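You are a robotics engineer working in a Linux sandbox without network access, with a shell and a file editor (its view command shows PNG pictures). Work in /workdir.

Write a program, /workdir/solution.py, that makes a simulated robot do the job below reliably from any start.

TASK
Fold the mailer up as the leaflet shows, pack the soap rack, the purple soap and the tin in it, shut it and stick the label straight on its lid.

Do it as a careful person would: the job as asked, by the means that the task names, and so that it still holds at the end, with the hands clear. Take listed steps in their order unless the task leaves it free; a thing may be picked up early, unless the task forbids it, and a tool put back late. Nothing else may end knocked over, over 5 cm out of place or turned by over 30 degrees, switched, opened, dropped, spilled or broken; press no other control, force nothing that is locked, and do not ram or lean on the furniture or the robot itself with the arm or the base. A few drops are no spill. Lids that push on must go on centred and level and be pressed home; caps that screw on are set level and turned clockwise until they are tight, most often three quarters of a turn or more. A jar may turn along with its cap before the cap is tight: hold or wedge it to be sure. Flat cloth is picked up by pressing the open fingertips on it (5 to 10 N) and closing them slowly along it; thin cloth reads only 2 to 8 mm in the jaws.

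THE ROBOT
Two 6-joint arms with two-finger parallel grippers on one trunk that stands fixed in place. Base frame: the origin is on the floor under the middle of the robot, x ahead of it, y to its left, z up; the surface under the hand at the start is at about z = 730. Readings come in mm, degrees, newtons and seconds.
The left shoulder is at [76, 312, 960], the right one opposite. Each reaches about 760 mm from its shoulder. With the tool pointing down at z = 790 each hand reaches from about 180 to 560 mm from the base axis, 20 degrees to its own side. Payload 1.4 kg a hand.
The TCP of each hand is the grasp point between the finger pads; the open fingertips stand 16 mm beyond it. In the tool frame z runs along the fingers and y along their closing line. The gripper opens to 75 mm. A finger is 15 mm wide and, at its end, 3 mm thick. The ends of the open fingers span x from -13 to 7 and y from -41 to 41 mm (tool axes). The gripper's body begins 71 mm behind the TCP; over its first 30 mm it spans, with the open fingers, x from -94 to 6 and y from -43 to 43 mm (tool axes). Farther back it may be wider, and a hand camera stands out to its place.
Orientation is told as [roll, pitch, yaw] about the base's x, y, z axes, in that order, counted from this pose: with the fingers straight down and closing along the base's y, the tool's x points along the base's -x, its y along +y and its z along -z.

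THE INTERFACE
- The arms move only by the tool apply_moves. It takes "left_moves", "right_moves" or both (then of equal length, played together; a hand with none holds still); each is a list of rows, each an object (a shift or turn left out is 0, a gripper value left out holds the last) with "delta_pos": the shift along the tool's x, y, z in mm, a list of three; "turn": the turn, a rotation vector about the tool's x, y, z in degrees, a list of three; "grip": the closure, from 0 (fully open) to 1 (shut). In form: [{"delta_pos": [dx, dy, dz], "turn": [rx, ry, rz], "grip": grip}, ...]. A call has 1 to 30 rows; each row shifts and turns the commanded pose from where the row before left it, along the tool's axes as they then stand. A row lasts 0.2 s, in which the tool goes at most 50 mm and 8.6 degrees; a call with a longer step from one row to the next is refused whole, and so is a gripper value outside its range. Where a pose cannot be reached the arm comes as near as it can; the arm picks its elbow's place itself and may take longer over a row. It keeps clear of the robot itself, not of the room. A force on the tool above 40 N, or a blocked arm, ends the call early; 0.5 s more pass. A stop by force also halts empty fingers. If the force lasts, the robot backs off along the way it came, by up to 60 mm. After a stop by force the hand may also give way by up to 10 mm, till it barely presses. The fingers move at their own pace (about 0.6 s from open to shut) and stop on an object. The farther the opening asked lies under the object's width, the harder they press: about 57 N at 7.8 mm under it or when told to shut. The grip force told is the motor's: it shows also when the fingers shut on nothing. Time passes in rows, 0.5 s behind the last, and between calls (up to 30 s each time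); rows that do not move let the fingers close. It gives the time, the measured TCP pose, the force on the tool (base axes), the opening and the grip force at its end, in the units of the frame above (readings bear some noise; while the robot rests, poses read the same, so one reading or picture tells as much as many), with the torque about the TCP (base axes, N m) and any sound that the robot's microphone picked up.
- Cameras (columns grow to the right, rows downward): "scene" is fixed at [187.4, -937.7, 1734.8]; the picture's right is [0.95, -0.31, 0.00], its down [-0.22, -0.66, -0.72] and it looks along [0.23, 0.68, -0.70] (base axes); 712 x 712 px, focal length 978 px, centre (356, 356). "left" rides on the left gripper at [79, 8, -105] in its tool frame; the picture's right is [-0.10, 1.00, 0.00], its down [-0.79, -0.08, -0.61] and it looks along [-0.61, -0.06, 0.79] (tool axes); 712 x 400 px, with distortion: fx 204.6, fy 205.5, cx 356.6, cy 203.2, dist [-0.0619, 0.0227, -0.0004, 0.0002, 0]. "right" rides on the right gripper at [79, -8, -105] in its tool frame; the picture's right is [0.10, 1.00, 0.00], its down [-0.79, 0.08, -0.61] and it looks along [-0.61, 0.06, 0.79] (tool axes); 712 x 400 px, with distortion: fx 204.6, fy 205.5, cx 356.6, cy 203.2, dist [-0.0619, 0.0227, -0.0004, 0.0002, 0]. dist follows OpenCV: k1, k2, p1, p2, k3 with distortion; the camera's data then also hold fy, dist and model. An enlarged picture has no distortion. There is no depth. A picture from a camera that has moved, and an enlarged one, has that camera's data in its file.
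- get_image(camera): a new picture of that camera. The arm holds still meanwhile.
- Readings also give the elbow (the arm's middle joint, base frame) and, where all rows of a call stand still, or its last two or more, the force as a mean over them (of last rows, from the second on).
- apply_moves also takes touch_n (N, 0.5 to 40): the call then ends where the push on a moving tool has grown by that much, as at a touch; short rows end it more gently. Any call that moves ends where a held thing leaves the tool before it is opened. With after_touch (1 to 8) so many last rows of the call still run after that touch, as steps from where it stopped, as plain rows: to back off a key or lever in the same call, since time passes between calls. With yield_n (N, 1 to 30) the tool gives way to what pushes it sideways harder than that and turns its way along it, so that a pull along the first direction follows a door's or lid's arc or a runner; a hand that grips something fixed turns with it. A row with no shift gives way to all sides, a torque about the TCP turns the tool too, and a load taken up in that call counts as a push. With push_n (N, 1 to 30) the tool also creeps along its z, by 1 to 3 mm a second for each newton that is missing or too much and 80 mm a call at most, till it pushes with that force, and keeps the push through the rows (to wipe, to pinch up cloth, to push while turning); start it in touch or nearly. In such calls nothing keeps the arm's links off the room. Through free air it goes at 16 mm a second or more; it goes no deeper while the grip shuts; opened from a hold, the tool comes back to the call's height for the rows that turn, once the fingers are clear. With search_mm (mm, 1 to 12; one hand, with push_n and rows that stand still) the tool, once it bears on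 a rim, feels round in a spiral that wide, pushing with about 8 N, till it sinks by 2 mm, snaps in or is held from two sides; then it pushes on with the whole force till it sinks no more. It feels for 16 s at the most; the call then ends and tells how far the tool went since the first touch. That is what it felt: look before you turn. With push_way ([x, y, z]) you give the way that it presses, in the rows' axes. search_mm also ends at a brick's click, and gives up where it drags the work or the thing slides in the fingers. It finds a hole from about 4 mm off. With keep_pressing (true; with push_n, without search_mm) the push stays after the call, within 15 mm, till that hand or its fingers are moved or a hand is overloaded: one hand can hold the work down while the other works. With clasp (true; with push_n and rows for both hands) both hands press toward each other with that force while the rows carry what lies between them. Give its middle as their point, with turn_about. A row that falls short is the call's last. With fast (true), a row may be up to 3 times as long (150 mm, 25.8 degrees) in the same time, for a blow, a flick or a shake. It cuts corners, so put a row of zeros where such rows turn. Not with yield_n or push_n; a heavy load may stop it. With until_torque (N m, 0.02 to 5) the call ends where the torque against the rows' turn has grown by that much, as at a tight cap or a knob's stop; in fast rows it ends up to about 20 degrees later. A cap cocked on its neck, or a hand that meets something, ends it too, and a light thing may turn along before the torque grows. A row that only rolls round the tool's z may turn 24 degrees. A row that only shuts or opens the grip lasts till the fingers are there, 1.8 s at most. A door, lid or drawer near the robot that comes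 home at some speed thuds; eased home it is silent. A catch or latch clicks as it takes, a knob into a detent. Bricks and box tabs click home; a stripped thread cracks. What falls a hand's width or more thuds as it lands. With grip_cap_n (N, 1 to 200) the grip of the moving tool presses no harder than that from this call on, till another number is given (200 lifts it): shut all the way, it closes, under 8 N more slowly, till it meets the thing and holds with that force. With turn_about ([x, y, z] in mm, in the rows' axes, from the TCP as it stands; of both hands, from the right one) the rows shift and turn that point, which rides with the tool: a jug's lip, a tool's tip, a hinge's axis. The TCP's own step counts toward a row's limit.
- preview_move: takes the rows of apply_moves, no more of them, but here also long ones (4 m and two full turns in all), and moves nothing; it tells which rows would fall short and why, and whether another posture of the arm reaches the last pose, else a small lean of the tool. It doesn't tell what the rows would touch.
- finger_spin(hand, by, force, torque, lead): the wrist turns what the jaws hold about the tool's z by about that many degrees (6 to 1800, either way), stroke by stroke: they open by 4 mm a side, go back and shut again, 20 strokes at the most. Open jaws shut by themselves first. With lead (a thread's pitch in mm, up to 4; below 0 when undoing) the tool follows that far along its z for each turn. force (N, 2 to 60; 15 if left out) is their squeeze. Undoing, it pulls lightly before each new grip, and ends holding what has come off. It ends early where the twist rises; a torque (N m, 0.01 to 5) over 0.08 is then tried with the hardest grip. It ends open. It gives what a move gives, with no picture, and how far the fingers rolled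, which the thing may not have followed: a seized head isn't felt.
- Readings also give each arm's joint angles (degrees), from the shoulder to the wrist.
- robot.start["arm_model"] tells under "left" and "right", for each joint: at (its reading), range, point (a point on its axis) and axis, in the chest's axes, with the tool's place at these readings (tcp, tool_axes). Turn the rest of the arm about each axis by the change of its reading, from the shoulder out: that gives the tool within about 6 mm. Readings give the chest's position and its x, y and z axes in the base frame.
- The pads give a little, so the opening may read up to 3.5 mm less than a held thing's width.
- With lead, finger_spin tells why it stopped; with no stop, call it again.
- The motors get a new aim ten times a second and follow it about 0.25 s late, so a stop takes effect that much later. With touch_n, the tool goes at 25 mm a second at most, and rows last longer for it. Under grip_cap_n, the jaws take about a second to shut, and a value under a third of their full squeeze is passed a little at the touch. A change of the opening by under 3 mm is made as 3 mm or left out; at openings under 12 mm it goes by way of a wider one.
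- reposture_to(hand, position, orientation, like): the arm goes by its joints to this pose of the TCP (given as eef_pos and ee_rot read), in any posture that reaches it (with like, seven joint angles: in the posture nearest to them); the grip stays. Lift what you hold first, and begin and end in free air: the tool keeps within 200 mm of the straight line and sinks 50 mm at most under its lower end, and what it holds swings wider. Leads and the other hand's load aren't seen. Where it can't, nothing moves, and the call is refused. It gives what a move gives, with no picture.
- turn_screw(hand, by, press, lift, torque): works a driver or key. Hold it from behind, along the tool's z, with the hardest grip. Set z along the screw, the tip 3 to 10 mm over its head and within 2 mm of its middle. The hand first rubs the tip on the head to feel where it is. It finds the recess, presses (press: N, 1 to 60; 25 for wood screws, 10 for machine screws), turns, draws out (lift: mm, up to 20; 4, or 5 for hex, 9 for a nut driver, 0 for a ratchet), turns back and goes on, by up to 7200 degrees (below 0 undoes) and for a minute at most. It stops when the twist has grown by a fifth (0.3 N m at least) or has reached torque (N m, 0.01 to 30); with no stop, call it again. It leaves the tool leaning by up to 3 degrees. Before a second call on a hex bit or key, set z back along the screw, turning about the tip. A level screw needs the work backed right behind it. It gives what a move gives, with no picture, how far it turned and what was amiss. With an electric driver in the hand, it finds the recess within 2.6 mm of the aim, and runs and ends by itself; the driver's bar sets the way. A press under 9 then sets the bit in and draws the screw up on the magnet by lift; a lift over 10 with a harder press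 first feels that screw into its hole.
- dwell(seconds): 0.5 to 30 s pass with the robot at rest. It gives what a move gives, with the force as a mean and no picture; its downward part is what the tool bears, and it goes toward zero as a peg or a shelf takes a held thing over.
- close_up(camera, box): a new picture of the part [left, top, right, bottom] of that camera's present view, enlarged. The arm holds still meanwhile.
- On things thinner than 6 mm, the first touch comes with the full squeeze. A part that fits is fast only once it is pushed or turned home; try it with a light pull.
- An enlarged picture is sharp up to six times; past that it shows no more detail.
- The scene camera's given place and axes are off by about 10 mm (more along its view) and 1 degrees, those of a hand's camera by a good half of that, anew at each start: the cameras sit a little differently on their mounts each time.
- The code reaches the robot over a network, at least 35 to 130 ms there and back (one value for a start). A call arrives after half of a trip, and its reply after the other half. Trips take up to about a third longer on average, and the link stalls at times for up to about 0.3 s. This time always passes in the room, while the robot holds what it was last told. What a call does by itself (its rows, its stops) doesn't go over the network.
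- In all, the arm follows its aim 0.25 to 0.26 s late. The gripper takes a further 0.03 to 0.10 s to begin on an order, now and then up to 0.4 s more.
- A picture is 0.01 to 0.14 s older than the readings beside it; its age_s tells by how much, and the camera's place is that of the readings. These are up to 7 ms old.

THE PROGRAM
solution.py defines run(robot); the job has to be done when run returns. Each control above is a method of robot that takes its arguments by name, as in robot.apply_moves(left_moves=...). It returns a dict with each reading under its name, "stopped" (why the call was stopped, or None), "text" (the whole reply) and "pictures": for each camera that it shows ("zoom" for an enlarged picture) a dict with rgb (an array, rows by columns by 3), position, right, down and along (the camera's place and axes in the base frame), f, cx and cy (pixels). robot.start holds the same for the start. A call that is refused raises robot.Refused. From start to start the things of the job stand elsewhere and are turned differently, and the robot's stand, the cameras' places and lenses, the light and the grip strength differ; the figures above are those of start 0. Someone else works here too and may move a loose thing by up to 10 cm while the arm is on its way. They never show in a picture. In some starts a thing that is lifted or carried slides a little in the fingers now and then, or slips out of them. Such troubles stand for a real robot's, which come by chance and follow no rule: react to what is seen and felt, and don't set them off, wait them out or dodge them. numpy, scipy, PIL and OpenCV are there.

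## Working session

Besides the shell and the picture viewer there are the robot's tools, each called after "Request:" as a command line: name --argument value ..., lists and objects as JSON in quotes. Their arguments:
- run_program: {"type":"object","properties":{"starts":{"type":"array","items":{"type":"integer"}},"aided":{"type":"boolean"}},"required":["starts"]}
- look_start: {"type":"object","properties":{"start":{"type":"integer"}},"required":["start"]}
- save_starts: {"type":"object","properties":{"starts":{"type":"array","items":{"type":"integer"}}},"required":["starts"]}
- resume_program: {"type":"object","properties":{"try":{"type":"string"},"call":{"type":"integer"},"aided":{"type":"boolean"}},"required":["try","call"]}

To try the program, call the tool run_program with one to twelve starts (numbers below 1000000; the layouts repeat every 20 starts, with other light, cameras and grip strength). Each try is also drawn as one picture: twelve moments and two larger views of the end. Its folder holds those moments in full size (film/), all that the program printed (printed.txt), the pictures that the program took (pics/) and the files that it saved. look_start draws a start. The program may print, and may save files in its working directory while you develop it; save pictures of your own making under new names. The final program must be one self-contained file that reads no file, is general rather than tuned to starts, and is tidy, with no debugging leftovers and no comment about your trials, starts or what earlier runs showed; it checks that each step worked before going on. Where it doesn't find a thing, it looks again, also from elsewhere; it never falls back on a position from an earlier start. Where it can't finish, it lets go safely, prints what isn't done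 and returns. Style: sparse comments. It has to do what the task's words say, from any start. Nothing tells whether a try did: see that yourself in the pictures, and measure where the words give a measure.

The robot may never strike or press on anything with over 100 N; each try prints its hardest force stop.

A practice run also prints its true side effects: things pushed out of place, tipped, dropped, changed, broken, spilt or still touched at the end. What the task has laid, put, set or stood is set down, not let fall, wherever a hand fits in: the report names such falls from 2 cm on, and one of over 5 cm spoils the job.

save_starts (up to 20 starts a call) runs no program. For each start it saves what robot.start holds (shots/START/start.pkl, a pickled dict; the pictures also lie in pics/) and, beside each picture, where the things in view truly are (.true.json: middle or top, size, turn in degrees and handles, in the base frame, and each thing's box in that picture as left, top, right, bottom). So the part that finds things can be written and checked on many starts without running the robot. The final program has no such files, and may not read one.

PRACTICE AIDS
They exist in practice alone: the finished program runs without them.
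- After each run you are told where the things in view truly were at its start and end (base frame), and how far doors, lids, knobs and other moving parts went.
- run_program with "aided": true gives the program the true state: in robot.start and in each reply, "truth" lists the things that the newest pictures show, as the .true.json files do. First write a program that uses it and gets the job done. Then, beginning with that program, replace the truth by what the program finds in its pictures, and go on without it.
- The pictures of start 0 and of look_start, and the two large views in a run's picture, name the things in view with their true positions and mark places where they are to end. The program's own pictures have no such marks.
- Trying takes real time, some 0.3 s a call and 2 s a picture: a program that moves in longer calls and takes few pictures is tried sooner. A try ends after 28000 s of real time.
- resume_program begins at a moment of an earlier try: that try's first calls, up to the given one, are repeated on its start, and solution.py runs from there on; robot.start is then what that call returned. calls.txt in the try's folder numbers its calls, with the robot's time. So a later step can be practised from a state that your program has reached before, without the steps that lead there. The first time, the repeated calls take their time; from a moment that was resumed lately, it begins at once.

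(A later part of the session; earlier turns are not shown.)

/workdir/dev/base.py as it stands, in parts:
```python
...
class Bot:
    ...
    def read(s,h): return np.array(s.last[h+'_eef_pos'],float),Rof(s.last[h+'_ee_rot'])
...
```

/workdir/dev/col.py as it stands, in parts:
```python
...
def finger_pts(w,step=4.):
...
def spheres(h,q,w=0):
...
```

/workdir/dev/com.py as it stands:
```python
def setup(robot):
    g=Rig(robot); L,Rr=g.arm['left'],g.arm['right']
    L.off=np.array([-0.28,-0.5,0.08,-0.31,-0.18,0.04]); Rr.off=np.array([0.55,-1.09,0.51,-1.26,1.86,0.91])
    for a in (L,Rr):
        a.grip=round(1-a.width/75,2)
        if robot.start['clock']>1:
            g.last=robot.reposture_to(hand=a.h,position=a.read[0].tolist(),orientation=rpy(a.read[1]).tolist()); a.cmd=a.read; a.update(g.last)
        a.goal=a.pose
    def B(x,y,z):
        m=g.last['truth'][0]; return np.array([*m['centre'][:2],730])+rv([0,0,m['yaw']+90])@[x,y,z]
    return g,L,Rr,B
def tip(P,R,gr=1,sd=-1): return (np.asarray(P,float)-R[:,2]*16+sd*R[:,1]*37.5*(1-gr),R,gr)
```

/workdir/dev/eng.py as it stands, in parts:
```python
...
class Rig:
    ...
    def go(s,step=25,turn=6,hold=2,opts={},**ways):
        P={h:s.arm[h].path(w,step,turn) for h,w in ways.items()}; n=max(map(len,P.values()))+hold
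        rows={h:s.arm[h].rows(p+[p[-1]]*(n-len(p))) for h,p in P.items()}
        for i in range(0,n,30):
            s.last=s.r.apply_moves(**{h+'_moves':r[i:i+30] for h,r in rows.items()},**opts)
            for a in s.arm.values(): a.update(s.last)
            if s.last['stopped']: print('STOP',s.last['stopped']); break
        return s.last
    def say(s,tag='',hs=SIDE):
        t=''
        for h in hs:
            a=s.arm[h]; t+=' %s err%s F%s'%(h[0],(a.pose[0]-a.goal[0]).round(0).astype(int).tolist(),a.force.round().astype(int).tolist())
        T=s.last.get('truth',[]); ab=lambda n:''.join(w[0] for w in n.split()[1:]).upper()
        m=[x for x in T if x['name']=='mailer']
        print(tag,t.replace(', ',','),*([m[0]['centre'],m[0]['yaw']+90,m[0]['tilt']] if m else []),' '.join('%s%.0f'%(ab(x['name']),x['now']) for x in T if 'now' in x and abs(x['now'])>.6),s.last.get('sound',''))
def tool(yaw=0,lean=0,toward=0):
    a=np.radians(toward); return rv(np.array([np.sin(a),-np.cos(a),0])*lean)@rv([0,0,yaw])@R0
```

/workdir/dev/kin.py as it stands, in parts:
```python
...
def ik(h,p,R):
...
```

```bash
cd /workdir && ls dev runs && cat mk.sh && cat dev/base.py dev/kin.py
```

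```text
dev:
base.py
cal.pkl
col.py
com.py
e1.py
e2.py
e3.py
e4.py
e5.py
e6.py
e7.py
eng.py
geo.py
kin.py
poses.npy
rect.py
t.py
vis0.py

runs:
002_start0
003_start1
004_start1
004_start12
004_start19
005_start1
006_start1
007_start1
008_start1
009_start1
010_start1
#!/bin/bash
cd /workdir/dev; cat base.py kin.py vis0.py eng.py com.py $1.py > ../solution.py
import numpy as np, cv2, json, pickle, time
from scipy.spatial.transform import Rotation as Rot
R0=np.diag([-1.,1,-1])
def rv(v): return Rot.from_rotvec(np.asarray(v,float),degrees=True).as_matrix()
def logr(R): return Rot.from_matrix(R).as_rotvec(degrees=True)
def Rof(rpy): return Rot.from_euler('xyz',rpy,degrees=True).as_matrix()@R0
def rpy(R): return Rot.from_matrix(R@R0).as_euler('xyz',degrees=True)
class Bot:
    def __init__(s,robot):
        s.r=robot; s.last=robot.start
        s.cmd={h:s.read(h) for h in('left','right')}
    def read(s,h): return np.array(s.last[h+'_eef_pos'],float),Rof(s.last[h+'_ee_rot'])
    def rows(s,h,way,step=40,turn=8):
        p,R=s.cmd[h]; out=[]
        for w in way:
            p1,R1=np.array(w[0],float),w[1]
            v=logr(R.T@R1); n=max(1,int(np.ceil(max(np.linalg.norm(p1-p)/step,np.linalg.norm(v)/turn))))
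            d=(p1-p)/n
            for i in range(n):
                row={'delta_pos':(R.T@d).tolist(),'turn':(v/n).tolist()}
                if len(w)>2: row['grip']=w[2]
                out.append(row); p=p+d; R=R@rv(v/n)
        s.cmd[h]=(p,R); return out
    def go(s,h,way,step=40,turn=8,**k):
        rows=s.rows(h,way,step,turn)
        for i in range(0,len(rows),30):
            s.last=s.r.apply_moves(**{h+'_moves':rows[i:i+30]},**k)
            if s.last['stopped']: print('STOP',s.last['stopped']); break
        p,R=s.read(h); pc,Rc=s.cmd[h]
        print(h,'cmd',pc.round(1),'off',(p-pc).round(1),logr(R@Rc.T).round(1),'F',s.last[h+'_ft_force'],'q',s.last[h+'_joint angles'])
        return s.last
SIDE={'left':1,'right':-1}
LIM=np.array([[-148,173],[-88,118],[2,175],[-88,88],[2,178],[-118,118]],float)
FORE,KINK=np.hypot(245,60),np.degrees(np.arctan2(60,245))
W45,W5T,TOFF=74.1,166.2,44.0
def fk(h,q,frames=False):
    s=SIDE[h]; R=rv([0,0,-s*q[0]]); p=np.array([60.,300*s,960]); F=[(p,R[:,2]*-s)]
    p=p+R@[20,0,0]; F.append((p,R[:,1])); R=R@rv([0,q[1],0])
    p=p+R@[0,0,264]; F.append((p,R[:,1])); R=R@rv([0,q[2],0])
    p=p+R@[-60,0,245]; F.append((p,R[:,1])); R=R@rv([0,q[3],0])
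    p=p+R@[0,0,W45]; F.append((p,-s*R[:,0])); R=R@rv([-s*(q[4]-90),0,0])
    F.append((p,-s*R[:,2])); R=R@rv([0,0,-s*q[5]])
    p=p+R@[TOFF,0,W5T]
    return (p,R,F) if frames else (p,R)
def ik(h,p,R):
    s=SIDE[h]; w=p-R@[TOFF,0,W5T]-[60,300*s,960]
    psi=np.degrees(np.arctan2(w[1],w[0])); M=rv([0,0,-psi])@R; z=M[:,2]
    b=np.degrees(np.arctan2(z[0],z[2]))%360; a5=np.degrees(np.arcsin(np.clip(-z[1],-1,1)))
    N=(rv([0,b,0])@rv([a5,0,0])).T@M; a6=np.degrees(np.arctan2(N[1,0],N[0,0]))
    r=np.hypot(w[0],w[1])-20-W45*np.sin(np.radians(b)); u=w[2]-W45*np.cos(np.radians(b)); d=np.hypot(r,u)
    c=(d*d-264**2-FORE**2)/(2*264*FORE); e=np.arccos(np.clip(c,-1,1))
    q2=np.degrees(np.arctan2(r,u)-np.arctan2(FORE*np.sin(e),264+FORE*np.cos(e))); q3=np.degrees(e)+KINK
    q=np.array([-s*psi,q2,q3,b-q2-q3,90-s*a5,-s*a6])
    margin=min((q-LIM[:,0]).min(),(LIM[:,1]-q).min(),264+FORE-d)
    return q,margin
def grav(h,q):
    p,R,F=fk(h,q,True); o=[f[0] for f in F]
    M=[(1,1.24,(o[1]+o[2])/2),(2,.85,(o[2]+o[3])/2),(3,.46,o[3]*.3+o[4]*.7),(4,.35,o[4]+R[:,2]*20),(5,.55,p+R@[-40,0,-95])]
    return np.array([sum(np.cross(c-o[j],[0,0,-9.81*m])@F[j][1] for k,m,c in M if k>=j)/1000 for j in range(6)])
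def jac(h,q):
    p,R,F=fk(h,q,True)
    return np.array([np.r_[np.cross(a,p-o)/1000,a] for o,a in F]).T
```

```bash
cd /workdir && cat dev/vis0.py dev/eng.py dev/com.py dev/col.py
```

```text
from scipy.optimize import least_squares
from scipy.ndimage import map_coordinates
HALF=[(-114.3,10.5),(-114.3,80),(-112.6,80),(-112,95),(-97,120.8),(-53.5,120.8),(-49.3,116.5),(-49.3,80),(-47,84),(-47,151.8),(-42.8,151.8),(-40,225),(-10,225),(-8,228.5),(8,228.5),(10,225),(40,225),(42.8,151.8),(47,151.8),(47,84),(49.3,80),(49.3,116.5),(53.5,120.8),(97,120.8),(112,95),(112.6,80),(114.5,80),(114.5,72),(117.7,72),(119,84),(122.3,93),(127,102),(138.6,116.5),(154.5,131.3),(175,131.3),(195.5,72),(203,72),(203,67.3),(244,67.3),(252,65.6),(259,61),(264,54),(265.7,45.3)]
OUT=np.array(HALF+[(x,-y) for x,y in HALF[::-1]],float)
def outline(step=5):
    P=[];N=[]
    for a,b in zip(OUT,np.roll(OUT,-1,0)):
        L=np.linalg.norm(b-a)
        if L<7.5 or (abs(a[0]+114.3)<.1 and a[1]*b[1]<0): continue
        t=(b-a)/L; n=max(1,int((L-4)/step))
        for s in (np.arange(n)+.5)/n*(L-4)+2:
            p=a+t*s
            if 46<abs(p[0])<50 and abs(p[1])<124: continue
            P.append(p); N.append([-t[1],t[0]])
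    return np.array(P),np.array(N)
class Cam:
    def __init__(s,c):
        s.c=c; s.p=np.array(c['position'],float); M=np.array([c['right'],c['down'],c['along']],float).T
        u,_,v=np.linalg.svd(M); s.R=u@v; s.rgb=c['rgb']
    def proj(s,W,p=None,R=None):
        c=s.c; d=(W-(s.p if p is None else p))@(s.R if R is None else R); z=np.maximum(d[...,2],1e-3); x=d[...,0]/z; y=d[...,1]/z
        if 'dist' in c:
            k1,k2,p1,p2,k3=c['dist']; r=x*x+y*y; g=1+r*(k1+r*(k2+r*k3))
            x,y=x*g+2*p1*x*y+p2*(r+2*x*x),y*g+p1*(r+2*y*y)+2*p2*x*y
        return np.stack([c['cx']+c['f']*x-.5,c['cy']+c.get('fy',c['f'])*y-.5],-1)
def tan(rgb):
    f=cv2.GaussianBlur(rgb.astype('f4'),(0,0),.7)
    return np.log((f[...,0]+8)/(f[...,2]+8)),f.mean(2)
def edges(cam,F,uv,nrm,rng):
    t,g=F; s=np.arange(-rng-2,rng+2.01,.5); S=uv[:,None]+nrm[:,None]*s[None,:,None]
    v=map_coordinates(t,[S[...,1],S[...,0]],order=1,cval=np.nan); lum=map_coordinates(g,[S[...,1],S[...,0]],order=1,cval=0)
    d=np.nan_to_num(v[:,:-4]-v[:,4:]); sc=s[2:-2]
    i=np.argmax((d*(1-.3*np.abs(sc)/rng))[:,1:-1],1)+1; k=np.arange(len(uv))
    a,b,c=d[k,i-1],d[k,i],d[k,i+1]; off=sc[i]+.25*np.clip((a-c)/np.minimum(a-2*b+c,-1e-6),-2,2)
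    ok=(b>.08)&(lum[k,np.minimum(i+8,len(s)-1)]>.35*lum[k,np.maximum(i-4,0)])
    return off,ok
def fitcam(cam,P,zs=(30,16,8,4,3,2)):
    X,N=outline(); c,s=np.cos(P[2]),np.sin(P[2]); M=np.array([[c,s,0],[-s,c,0]])
    W=X@M+[P[0],P[1],732.7]; NW=N@M; F=tan(cam.rgb); x=np.zeros(6)
    pose=lambda x:(cam.p+x[:3],rv(x[3:])@cam.R)
    for rng in zs:
        p,R=pose(x); W[:,2]=np.where(((p-W)*NW).sum(1)>0,730.3,732.7)
        uv=cam.proj(W,p,R); T=cam.proj(W+np.cross(NW,[0,0,1]),p,R)-uv; n=np.c_[T[:,1],-T[:,0]]; n/=np.linalg.norm(n,axis=1)[:,None]
        n*=np.sign(((cam.proj(W+NW,p,R)-uv)*n).sum(1))[:,None]
        off,ok=edges(cam,F,uv,n,rng); tg=uv+n*off[:,None]
        r=least_squares(lambda x:np.r_[((cam.proj(W[ok],*pose(x))-tg[ok])*n[ok]).sum(1),x[:3]/10,x[3:]/3],x,loss='cauchy',f_scale=rng/5); x=r.x
    return pose(x),r.fun[:-6],cam.proj(W,*pose(x)),ok
class Arm:
    def __init__(s,h,st):
        s.h=h; s.off=np.zeros(6); s.sag=np.array([0,.06,.12,.6,.4,0]); s.dir=np.zeros(6); s.grip=0.
        s.update(st); s.cmd=s.read; s.goal=s.pose
    def update(s,st):
        s.read=(np.array(st[s.h+'_eef_pos'],float),Rof(st[s.h+'_ee_rot'])); s.q=ik(s.h,*s.read)[0]
        s.width=st[s.h+'_width']; s.force=np.array(st[s.h+'_ft_force'])
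    @property
    def pose(s): return fk(s.h,s.q+s.off+s.sag*grav(s.h,s.q))
    def motor(s,p,R):
        q,m=ik(s.h,p,R); return q-s.off-s.sag*grav(s.h,q),m
    def rows(s,path):
        prev=s.motor(*s.goal)[0]; out=[]; warned=False
        for p,R,grip in path:
            q,m=s.motor(p,R); g=grav(s.h,q); dq=q-prev; prev=q
            s.dir=np.clip(s.dir+dq/.06,-1,1)
            qc=q+s.dir*np.array([.25,.155*abs(g[1]),.95,.95,.75,.77])-np.array([0,.013,.1,0,.7,0])*g
            qc=np.clip(qc,LIM[:,0]+.3,LIM[:,1]-.3); qc[2]=max(qc[2],KINK+5)
            if m<0 and not warned: warned=True; print('UNREACH',s.h,p.round(),q.round(),round(m,1))
            pc,Rc=fk(s.h,qc); p0,R0_=s.cmd; d=R0_.T@(pc-p0); v=logr(R0_.T@Rc)
            k=min(1,49/max(np.linalg.norm(d),1e-9),8.5/max(np.linalg.norm(v),1e-9)); d*=k; v*=k
            out.append({'delta_pos':d.tolist(),'turn':v.tolist(),'grip':float(grip)}); s.cmd=(p0+R0_@d,R0_@rv(v))
            s.goal=(p,R); s.grip=grip
        return out
    def path(s,way,step=25,turn=6):
        p,R=s.goal; g=s.grip; out=[]
        for w in way:
            p1,R1=np.array(w[0],float),w[1]; g=w[2] if len(w)>2 else g
            v=logr(R.T@R1); n=max(1,int(np.ceil(max(np.linalg.norm(p1-p)/step,np.linalg.norm(v)/turn)-1e-6)))
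            out+=[(p+(p1-p)*i/n,R@rv(v*i/n),g) for i in range(1,n+1)]; p,R=p1,R1
        return out
class Rig:
    def __init__(s,robot):
        s.r=robot; s.last=robot.start; s.arm={h:Arm(h,robot.start) for h in SIDE}; s.log=[]
    def go(s,step=25,turn=6,hold=2,opts={},**ways):
        P={h:s.arm[h].path(w,step,turn) for h,w in ways.items()}; n=max(map(len,P.values()))+hold
        rows={h:s.arm[h].rows(p+[p[-1]]*(n-len(p))) for h,p in P.items()}
        for i in range(0,n,30):
            s.last=s.r.apply_moves(**{h+'_moves':r[i:i+30] for h,r in rows.items()},**opts)
            for a in s.arm.values(): a.update(s.last)
            if s.last['stopped']: print('STOP',s.last['stopped']); break
        return s.last
    def say(s,tag='',hs=SIDE):
        t=''
        for h in hs:
            a=s.arm[h]; t+=' %s err%s F%s'%(h[0],(a.pose[0]-a.goal[0]).round(0).astype(int).tolist(),a.force.round().astype(int).tolist())
        T=s.last.get('truth',[]); ab=lambda n:''.join(w[0] for w in n.split()[1:]).upper()
        m=[x for x in T if x['name']=='mailer']
        print(tag,t.replace(', ',','),*([m[0]['centre'],m[0]['yaw']+90,m[0]['tilt']] if m else []),' '.join('%s%.0f'%(ab(x['name']),x['now']) for x in T if 'now' in x and abs(x['now'])>.6),s.last.get('sound',''))
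def tool(yaw=0,lean=0,toward=0):
    a=np.radians(toward); return rv(np.array([np.sin(a),-np.cos(a),0])*lean)@rv([0,0,yaw])@R0
def setup(robot):
    g=Rig(robot); L,Rr=g.arm['left'],g.arm['right']
    L.off=np.array([-0.28,-0.5,0.08,-0.31,-0.18,0.04]); Rr.off=np.array([0.55,-1.09,0.51,-1.26,1.86,0.91])
    for a in (L,Rr):
        a.grip=round(1-a.width/75,2)
        if robot.start['clock']>1:
            g.last=robot.reposture_to(hand=a.h,position=a.read[0].tolist(),orientation=rpy(a.read[1]).tolist()); a.cmd=a.read; a.update(g.last)
        a.goal=a.pose
    def B(x,y,z):
        m=g.last['truth'][0]; return np.array([*m['centre'][:2],730])+rv([0,0,m['yaw']+90])@[x,y,z]
    return g,L,Rr,B
def tip(P,R,gr=1,sd=-1): return (np.asarray(P,float)-R[:,2]*16+sd*R[:,1]*37.5*(1-gr),R,gr)
FSEC=[(15.5,-4,2.2),(5,-14.5,4.5),(-12,-31,8),(-22,-41,12),(-31,-50,15.5),(-44,-70,21.5),(-51,-95,25),(-66,-95,27)]
def finger_pts(w,step=4.):
    out=[]; S=np.array(FSEC,float)[::-1]
    for z in np.r_[np.arange(15.5,-66,-step)]:
        x0=np.interp(z,S[:,0],S[:,1]); t=np.interp(z,S[:,0],S[:,2])
        for x in np.linspace(x0,7.5,max(2,int((7.5-x0)/step)+1)):
            for y in (0,t): out+=[(x,w/2+y,z),(x,-w/2-y,z)]
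        for y in np.arange(step,t,step):
            for x in (x0,7.5): out+=[(x,w/2+y,z),(x,-w/2-y,z)]
    return np.array(out)
def spheres(h,q,w=0):
    p,R,F=fk(h,q,True); o=[f[0] for f in F]; s=SIDE[h]; S=[]
    T=lambda *v:p+R@np.array(v,float)
    for t in np.linspace(0,1,8): S.append((o[1]+(o[2]-o[1])*t,0))
    f=(o[3]-o[2])/FORE; n=np.cross(f,F[2][1]); e1=rv(F[2][1]*KINK)@f; e2=np.cross(e1,F[2][1])
    for t in np.linspace(40,245,7): S.append((o[3]-e1*(245-t),1))
    S+=[(o[3]+F[3][1]*k*15,2) for k in (-1,1)]
    n=F[4][1]*s
    S+=[(o[4]+n*k,3) for k in (50,75)]+[((o[4]+o[3])/2+n*45,4)]
    S+=[(T(-44,0,z),5) for z in (-100,-125,-150,-175)]
    S+=[(T(x,y,-74),6) for x in (-82,-44,-5) for y in (-30,0,30)]
    S+=[(T(x,y*(w/2+12),-56),6) for x in (-82,-55,-30,-5) for y in (-1,1)]
    S+=[(T(x,y*(w/2+6),z),7) for x,z in((-40,-35),(-20,-35),(0,-35),(-22,-18),(0,-18)) for y in (-1,1)]
    S+=[(T(x,y*w/2,z),8) for x,z in((-10,-3),(2,-3),(1,10)) for y in (-1,1)]
    S+=[(T(87,8*s,-122),9)]+[(T(x,4*s,-123),10) for x in (5,25,45,65)]
    return np.array([x[0] for x in S]),np.array([x[1] for x in S])
RAD=np.array([35,33,33,33,25,30,14,10,6,15,6.])
def gap(ql,qr,wl=0,wr=0,rad=None):
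    rad=RAD if rad is None else rad
    A,a=spheres('left',ql,wl); B,b=spheres('right',qr,wr)
    D=np.linalg.norm(A[:,None]-B[None],axis=2)-rad[a][:,None]-rad[b][None]; i,j=np.unravel_index(D.argmin(),D.shape)
    return D[i,j],a[i],b[j]
```

View /workdir/start0/pics/000_scene.png

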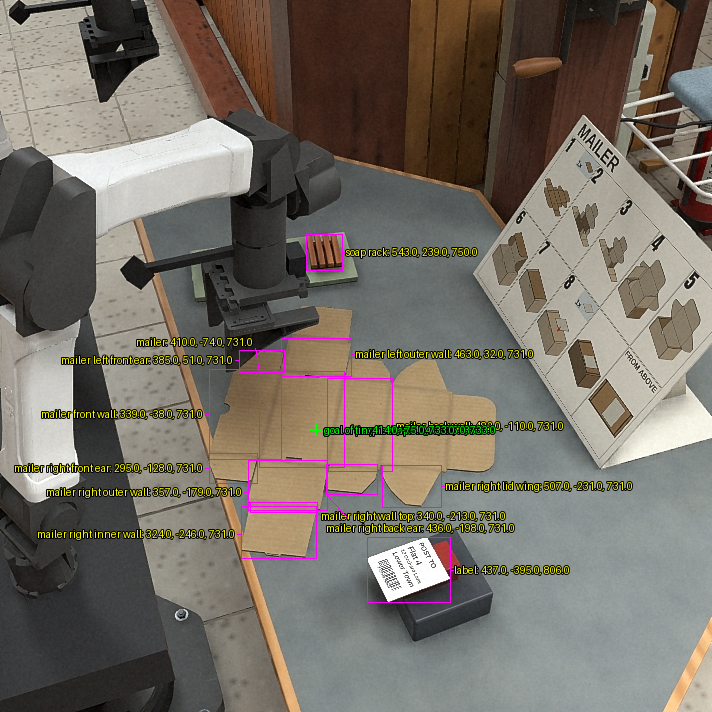

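```bash
cd /workdir && ls runs/002_start0/pics && cat shots/0/pics/*scene*.true.json | head -c 6000; ls shots/0/pics
```

```text
000_left.json
000_left.png
000_right.json
000_right.png
000_scene.json
000_scene.png
002_scene.json
002_scene.png
003_zoom.json
003_zoom.png
004_zoom.json
004_zoom.png
005_zoom.json
005_zoom.png
006_zoom.json
006_zoom.png
007_zoom.json
007_zoom.png
008_zoom.json
008_zoom.png
009_zoom.json
009_zoom.png
010_zoom.json
010_zoom.png
011_zoom.json
011_zoom.png
012_zoom.json
012_zoom.png
013_zoom.json
013_zoom.png
{"time_s": 0.0, "things": [{"name": "mailer", "centre": [410.0, -74.0, 731.0], "size": [166.0, 91.0, 3.0], "yaw": -117.0, "tilt": 0, "foot_top_z": [730.0, 733.0], "box": [259, 371, 344, 467]}, {"name": "soap rack", "centre": [543.0, 239.0, 750.0], "size": [76.0, 50.0, 16.0], "yaw": -101.0, "tilt": 0, "foot_top_z": [742.0, 758.0], "box": [306, 234, 342, 270]}, {"name": "mailer inside", "top": [414.0, -75.0, 733.0], "size": [122.0, 64.0], "yaw": -117.0}, {"name": "purple soap", "centre": [374.0, 263.0, 750.0], "size": [68.0, 46.0, 17.0], "yaw": -94.0, "tilt": 0, "foot_top_z": [742.0, 759.0]}, {"name": "tin", "centre": [459.0, 251.0, 750.0], "size": [50.0, 50.0, 17.0], "yaw": -108.0, "tilt": 0, "foot_top_z": [742.0, 759.0]}, {"name": "label", "centre": [437.0, -395.0, 806.0], "size": [60.0, 75.0, 0.0], "yaw": -87.0, "tilt": 0, "foot_top_z": [805.0, 806.0], "box": [367, 537, 450, 602]}, {"name": "mailer right front ear", "centre": [295.0, -128.0, 731.0], "handles": [[292.0, -142.0, 731.0]], "moves": "turns", "axis": [-0.89, 0.45, 0.0], "pivot": [302.0, -109.0, 731.0], "now": -0.0, "shut_open": [90.0, 0.0], "box": [209, 453, 257, 483]}, {"name": "mailer right outer wall", "centre": [357.0, -179.0, 731.0], "moves": "turns", "axis": [-0.89, 0.45,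 0.0], "pivot": [373.0, -148.0, 731.0], "now": -0.0, "shut_open": [90.0, 0.0], "box": [248, 460, 327, 510]}, {"name": "mailer right wall top", "centre": [340.0, -213.0, 731.0], "moves": "turns", "axis": [-0.89, 0.45, 0.0], "pivot": [342.0, -210.0, 731.0], "now": -0.0, "shut_open": [90.0, 0.0], "box": [250, 502, 317, 512]}, {"name": "mailer right inner wall", "centre": [324.0, -246.0, 731.0], "handles": [[312.0, -270.0, 731.0]], "moves": "turns", "axis": [-0.89, 0.45, 0.0], "pivot": [339.0, -216.0, 731.0], "now": -0.0, "shut_open": [90.0, 0.0], "box": [241, 506, 316, 558]}, {"name": "mailer front wall", "centre": [339.0, -38.0, 731.0], "moves": "turns", "axis": [0.45, 0.89, 0.0], "pivot": [369.0, -53.0, 731.0], "now": -0.0, "shut_open": [90.0, 0.0], "box": [209, 369, 281, 459]}, {"name": "mailer right back ear", "centre": [436.0, -198.0, 731.0], "handles": [[426.0, -209.0, 731.0]], "moves": "turns", "axis": [-0.89, 0.45, 0.0], "pivot": [447.0, -181.0, 731.0], "now": 0.0, "shut_open": [90.0, 0.0], "box": [326, 464, 377, 494]}, {"name": "mailer back wall", "centre": [482.0, -110.0, 731.0], "moves": "turns", "axis": [-0.45, -0.89, 0.0], "pivot": [451.0, -94.0, 731.0], "now": -0.0, "shut_open": [90.0, 0.0], "box": [327, 378, 392, 471]}, {"name": "mailer left front ear", "centre": [385.0, 51.0, 731.0], "handles": [[394.0, 61.0, 731.0]], "moves": "turns", "axis": [0.89, -0.45, 0.0], "pivot": [374.0, 34.0, 731.0], "now": -0.0, "shut_open": [90.0, 0.0], "box": [239, 350, 284, 372]}, {"name": "mailer right lid wing", "centre": [507.0, -231.0, 731.0], "handles": [[502.0, -258.0, 731.0]], "moves": "turns", "axis": [-0.89, 0.45, 0.0], "pivot": [518.0, -208.0, 731.0], "now": 0.0, "shut_open": [90.0, 0.0], "box": [382, 465, 441, 507]}, {"name": "mailer left outer wall", "centre": [463.0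, 32.0, 731.0], "moves": "turns", "axis": [0.89, -0.45, 0.0], "pivot": [447.0, 1.0, 731.0], "now": -0.0, "shut_open": [90.0, 0.0], "box": [281, 338, 351, 376]}]}000_left.json
000_left.png
000_left.true.json
000_right.json
000_right.png
000_right.true.json
000_scene.json
000_scene.png
000_scene.true.json
```

```bash
cd /workdir && cat dev/e5.py dev/e6.py; cat runs/009_start1/calls.txt | cut -c1-200; cat runs/009_start1/printed.txt | tail -30
```

```text
def run(robot):
    g=Rig(robot); L,Rr=g.arm['left'],g.arm['right']; LOG=[]
    L.off=np.array([-0.28,-0.5,0.08,-0.31,-0.18,0.04]); Rr.off=np.array([0.55,-1.09,0.51,-1.26,1.86,0.91])
    for a in (L,Rr): a.goal=a.pose
    def B(x,y,z):
        m=g.last['truth'][0]; return np.array([*m['centre'][:2],730])+rv([0,0,m['yaw']+90])@[x,y,z]
    def tip(P,R,gr=1,sd=-1): return (P-R[:,2]*16+sd*R[:,1]*37.5*(1-gr),R,gr)
    def pv(**w):
        rows={}
        for h,(p,R,_) in w.items():
            p0,R0_=g.arm[h].cmd; rows[h+'_moves']=[{'delta_pos':(R0_.T@(p-p0)).tolist(),'turn':logr(R0_.T@R).tolist()}]
        return robot.preview_move(**rows)['text']
    print(pv(right=tip(B(-177,-50,80),tool(60,40,20))))
    TL=tool(-20,30,-70)
    g.go(right=[tip(B(-150,-100,120),tool(0))])
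    P=B(10,50,0); g.go(left=[tip(B(0,150,120),TL),tip(P+[0,0,25],TL)])
    g.go(step=5,left=[tip(P+[0,0,-18],TL)]); g.say('pin',['left'])
    print(pv(right=tip(B(0,40,5),tool(0))))
    print(pv(right=tip(B(0,40,5),tool(0,40,90))))
    for lean,gr,dz,push in ((12,.5,0,12),(20,.5,1,16),(30,.5,2,16)):
        TR=rv([20,0,0])@tool(90,lean,0) if 0 else tool(90,lean,0)
        g.go(right=[tip(B(-119,-55,30),TR,gr)])
        g.go(step=3,right=[tip(B(-119,-55,dz),TR,gr)]); g.say('down',['right'])
        g.go(step=3,right=[tip(B(-114+push,-55,dz),TR,gr)]); g.say('in',['right'])
        robot.close_up(camera='right',box=[256,130,456,240])
        for a in (5,12,25):
            r=69-push
            g.go(step=2,right=[tip(B(-45.5-r*np.cos(np.radians(a)),-55,dz+69*np.sin(np.radians(a))),TR,gr)]); g.say(a,['right'])
        if [x['now'] for x in g.last['truth'] if x['name']=='mailer front wall'][0]>8: break
    robot.get_image(camera='scene')
    TR=tool(60,25,60)
    g.go(step=8,right=[tip(B(-135,-55,30),tool(90,lean,0),gr),tip(B(-135,-55,10),TR),tip(B(-95,-55,10),TR)]); g.say('under',['right'])
    for x in (-70,-100,-47,-100,-25,-100,-5,-100):
        g.go(step=8,right=[tip(B(x,-55,45),TR)]); g.say(x,['right'])
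    robot.get_image(camera='scene')
    for t in (3,10,30):
        g.last=robot.dwell(seconds=t); g.say('t%d'%t,[])
def run(robot):
    g,L,Rr,B=setup(robot)
    TL=tool(0,8,0); TR=tool(0,8,0)
    a,b=B(62,185,0),B(62,-185,0)
    g.go(left=[tip(a+[0,0,80],TL),tip(a+[0,0,15],TL)],right=[tip(b+[0,0,80],TR),tip(b+[0,0,15],TR)])
    g.go(step=4,left=[tip(a,TL)],right=[tip(b,TR)]); g.say('down')
    a[0]=b[0]=333+42+7
    g.go(step=10,left=[tip(a,TL)],right=[tip(b,TR)]); g.say('drag')
    g.go(left=[tip(a+[5,0,40],TL)],right=[tip(b+[5,0,40],TR)])
    TL=tool(-20,25,-70); P=B(10,55,0); TR=tool(45,40,45)
    g.go(left=[tip(P+[0,0,25],TL)],right=[tip(B(-130,-70,50),TR)])
    g.go(step=5,left=[tip(P+[0,0,-15],TL)],right=[tip(B(-130,-70,-20),TR)]); g.say('pin')
    for x,z in ((-95,-20),(-95,-5),(-95,10),(-85,25)):
        g.go(step=5,right=[tip(B(x,-55,z),TR)]); g.say((x,z),['right'])
    robot.get_image(camera='scene')
    g.go(step=5,right=[tip(B(-125,-55,25),TR)]); g.say('rel',[])
    TR=tool(45,30,70)
    g.go(step=5,right=[tip(B(-110,-55,15),TR)])
    for x in (-70,-100,-47,-100,-25,-100,-5,-100):
        g.go(step=8,right=[tip(B(x,-55,40),TR)]); g.say(x,['right'])
    robot.get_image(camera='scene')
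    for t in (3,10,30):
        g.last=robot.dwell(seconds=t); g.say('t%d'%t,[])
1 5.6 s apply_moves
2 7.4 s apply_moves
3 11.2 s apply_moves
4 12.6 s apply_moves
5 14.4 s apply_moves
6 15.2 s apply_moves
7 17.7 s apply_moves
8 19.3 s apply_moves
9 20.8 s apply_moves
10 22.6 s apply_moves
11 22.6 s get_image
12 25.2 s apply_moves
13 27.2 s apply_moves
14 29.4 s apply_moves
15 31.1 s apply_moves
16 33.7 s apply_moves
17 36.0 s apply_moves
18 39.1 s apply_moves
19 42.1 s apply_moves
20 45.5 s apply_moves
21 48.8 s apply_moves
22 48.9 s get_image
23 52.5 s dwell
24 63.0 s dwell
25 93.6 s dwell
down  l err[2,-2,0] F[2,0,3] r err[-1,0,-1] F[-1,0,4] [452.0, -55.0, 731.0] 1.0 0  
drag  l err[6,1,1] F[6,-2,-2] r err[4,-1,1] F[6,0,-2] [339.0, -54.0, 732.0] -1.0 0  
UNREACH right [ 199. -129.  772.] [ 53.   1. 174. -34.  94.   6.] -0.2
pin  l err[1,-2,36] F[1,0,3] r err[92,-55,65] F[4,0,-2] [337.0, -54.0, 732.0] -1.0 0  
(-95, -20)  r err[89,-68,59] F[-4,0,2] [337.0, -54.0, 732.0] -1.0 0  
(-95, -5)  r err[79,-74,51] F[-2,1,-4] [337.0, -54.0, 732.0] -1.0 0  
(-95, 10)  r err[89,-70,50] F[0,1,-3] [337.0, -54.0, 732.0] -1.0 0  
(-85, 25)  r err[106,-67,54] F[-3,0,-1] [337.0, -54.0, 732.0] -1.0 0  
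rel  [337.0, -54.0, 732.0] -1.0 0  
-70  r err[114,-73,56] F[-6,1,0] [337.0, -54.0, 732.0] -1.0 0  
-100  r err[108,-65,55] F[6,0,-1] [337.0, -54.0, 732.0] -1.0 0  
-47  r err[104,-82,45] F[-5,0,0] [337.0, -54.0, 732.0] -1.0 0  
-100  r err[108,-65,55] F[6,1,0] [337.0, -54.0, 732.0] -1.0 0  
-25  r err[102,-91,40] F[-7,0,1] [337.0, -54.0, 732.0] -1.0 0  
-100  r err[109,-65,55] F[6,0,-1] [337.0, -54.0, 732.0] -1.0 0  
-5  r err[101,-97,36] F[-4,0,1] [337.0, -54.0, 732.0] -1.0 0  
-100  r err[108,-65,55] F[5,0,-1] [337.0, -54.0, 732.0] -1.0 0  
t3  [337.0, -54.0, 732.0] -1.0 0  
t10  [337.0, -54.0, 732.0] -1.0 0  
t30  [337.0, -54.0, 732.0] -1.0 0  
```

View /workdir/runs/002_start0/pics/003_zoom.png

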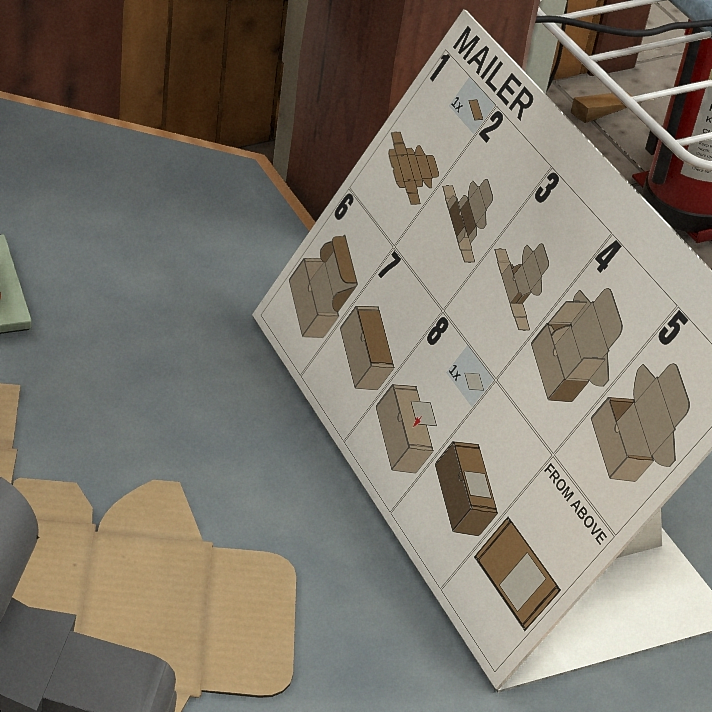

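View /workdir/runs/002_start0/pics/007_zoom.png

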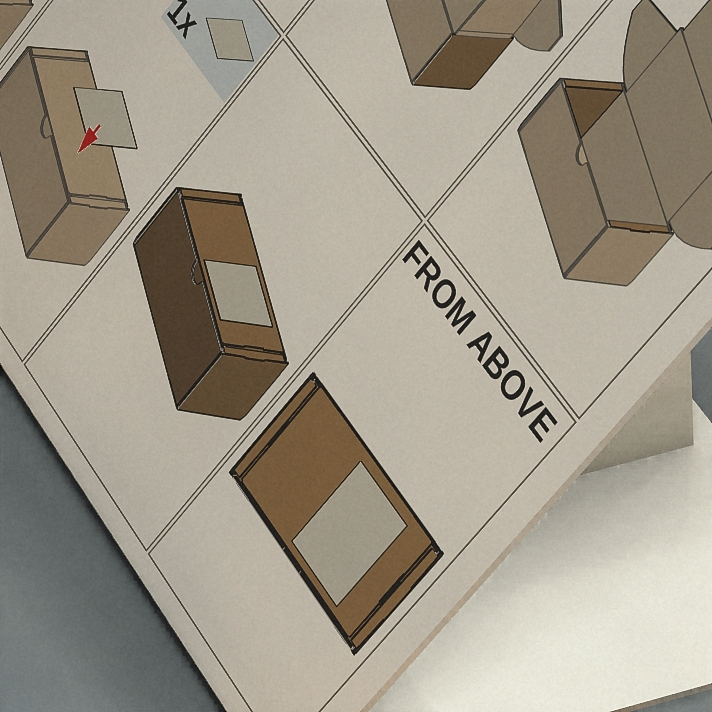

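```bash
cd /workdir && cat > dev/ld.py <<'E'
import sys
for f in ('base','kin','vis0','eng','com','col'): exec(open('/workdir/dev/%s.py'%f).read())
np.set_printoptions(suppress=True,linewidth=200,precision=1)
def chk(h,p,R,w=0):
    q,m=ik(h,p,R); S,k=spheres(h,q,w); sel=k>=2
    body=(S[sel,0]-RAD[k[sel]]).min()
    F=finger_pts(w,8)@R.T+p; pl=np.array([(x,y,z) for x in(-96,8) for y in(-43,43) for z in(-62,-85)])@R.T+p
    A=np.r_[F,pl]; over=A[:,0]>271; tz=A[over,2].min() if over.any() else 999
    s2=(k>=2)&(k!=6)&(k!=7)&(k!=8); tz2=(S[s2,2]-RAD[k[s2]]).min()
    return round(m,1),round(body),round(tz-730,1),round(tz2-730),q.round()
E
cat > dev/t.py <<'E'
exec(open('/workdir/dev/ld.py').read())
for lean in (35,45,55):
  for toward in (70,90,110):
    for yaw in (-30,0,20,40,60):
        R=tool(yaw,lean,toward); p=tip([252,-160,722],R)[0]
        c=chk('right',p,R)
        if c[0]>2 and c[1]>155: print(lean,toward,yaw,c)
E
python3 dev/t.py
```

```text
35 70 60 (np.float64(12.2), 168, np.float64(48.5), 40, array([ 22.,  19., 163., -27.,  65., -32.]))
35 90 -30 (np.float64(28.8), 158, np.float64(0.5), 44, array([  4.,  34., 146.,  -3.,  55.,  35.]))
35 90 20 (np.float64(28.7), 158, np.float64(6.4), 66, array([ 12.,  29., 146.,  -3.,  56.,  -6.]))
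35 90 40 (np.float64(26.8), 175, np.float64(15.8), 54, array([ 15.,  26., 148.,  -4.,  56., -22.]))
35 90 60 (np.float64(24.1), 200, np.float64(23.7), 45, array([ 17.,  23., 151.,  -6.,  57., -39.]))
35 110 -30 (np.float64(41.7), 189, np.float64(-3.2), 38, array([  6.,  40., 133.,  16.,  56.,  33.]))
35 110 0 (np.float64(43.0), 178, np.float64(-1.4), 48, array([  9.,  38., 132.,  17.,  56.,   7.]))
35 110 20 (np.float64(42.4), 185, np.float64(2.3), 57, array([ 12.,  36., 133.,  17.,  55., -10.]))
35 110 40 (np.float64(40.7), 200, np.float64(6.4), 66, array([ 14.,  33., 134.,  16.,  55., -27.]))
35 110 60 (np.float64(38.0), 224, np.float64(15.8), 54, array([ 17.,  30., 137.,  15.,  55., -44.]))
45 90 -30 (np.float64(31.0), 158, np.float64(-13.1), 28, array([ -1.,  41., 144.,  -4.,  45.,  28.]))
45 90 20 (np.float64(28.9), 158, np.float64(4.7), 48, array([  5.,  34., 146.,  -5.,  45., -12.]))
45 90 40 (np.float64(26.4), 175, np.float64(13.9), 31, array([  8.,  30., 149.,  -7.,  46., -29.]))
45 90 60 (np.float64(23.1), 200, np.float64(23.7), 18, array([ 10.,  27., 152.,  -9.,  46., -46.]))
45 110 -30 (np.float64(45.9), 197, np.float64(-24.4), 20, array([  1.,  48., 128.,  22.,  48.,  24.]))
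45 110 0 (np.float64(45.0), 186, np.float64(-4.9), 33, array([  5.,  45., 127.,  22.,  47.,  -1.]))
45 110 20 (np.float64(44.5), 191, np.float64(-0.3), 44, array([  7.,  42., 129.,  22.,  46., -18.]))
45 110 40 (np.float64(44.0), 205, np.float64(4.7), 48, array([  9.,  39., 131.,  21.,  46., -35.]))
45 110 60 (np.float64(41.1), 228, np.float64(9.6), 31, array([ 11.,  36., 134.,  20.,  46., -53.]))
55 90 -30 (np.float64(33.4), 158, np.float64(-33.1), 11, array([ -5.,  49., 140.,  -1.,  35.,  21.]))
55 90 20 (np.float64(31.3), 158, np.float64(2.7), 26, array([ -0.,  40., 144.,  -4.,  35., -20.]))
55 90 40 (np.float64(28.2), 175, np.float64(5.5), 5, array([  2.,  37., 147.,  -6.,  35., -37.]))
55 90 60 (np.float64(24.4), 200, np.float64(13.5), -9, array([  3.,  33., 151.,  -9.,  35., -54.]))
55 110 -30 (np.float64(38.5), 205, np.float64(-46.1), 1, array([ -2.,  56., 121.,  31.,  40.,  15.]))
55 110 0 (np.float64(37.2), 192, np.float64(-23.3), 16, array([  1.,  53., 121.,  31.,  39., -11.]))
55 110 20 (np.float64(36.4), 195, np.float64(-3.1), 29, array([  3.,  50., 123.,  30.,  38., -28.]))
55 110 40 (np.float64(35.9), 209, np.float64(1.4), 26, array([  5.,  46., 125.,  29.,  38., -46.]))
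55 110 60 (np.float64(35.5), 230, np.float64(5.5), 5, array([  6.,  43., 129.,  28.,  37., -64.]))
```

```bash
cd /workdir && cat > dev/e8.py <<'E'
def run(robot):
    g,L,Rr,B=setup(robot)
    TL=tool(0,30,-90); P=B(15,55,0); TR=tool(45,45,100)
    g.go(left=[tip(P+[0,0,40],TL)],right=[tip([300,-260,800],TR),tip([250,-200,760],TR)]); g.say('a')
    g.go(step=5,left=[tip(P+[0,0,-10],TL)],right=[tip([250,-195,718],TR)]); g.say('pin')
    for y,z in ((-170,718),(-150,718),(-125,718),(-110,722),(-110,735),(-110,750)):
        g.go(step=5,right=[tip([250,y,z],TR)]); g.say((y,z),['right'])
    robot.get_image(camera='scene')
    for x in (-70,-47,-100,-25,-100,-5,-100):
        g.go(step=8,right=[tip(B(x,-45,35),TR)]); g.say(x,['right'])
    robot.get_image(camera='scene')
    for t in (3,10,30):
        g.last=robot.dwell(seconds=t); g.say('t%d'%t,[])
E
./mk.sh e8
```

```text
(no output)
```

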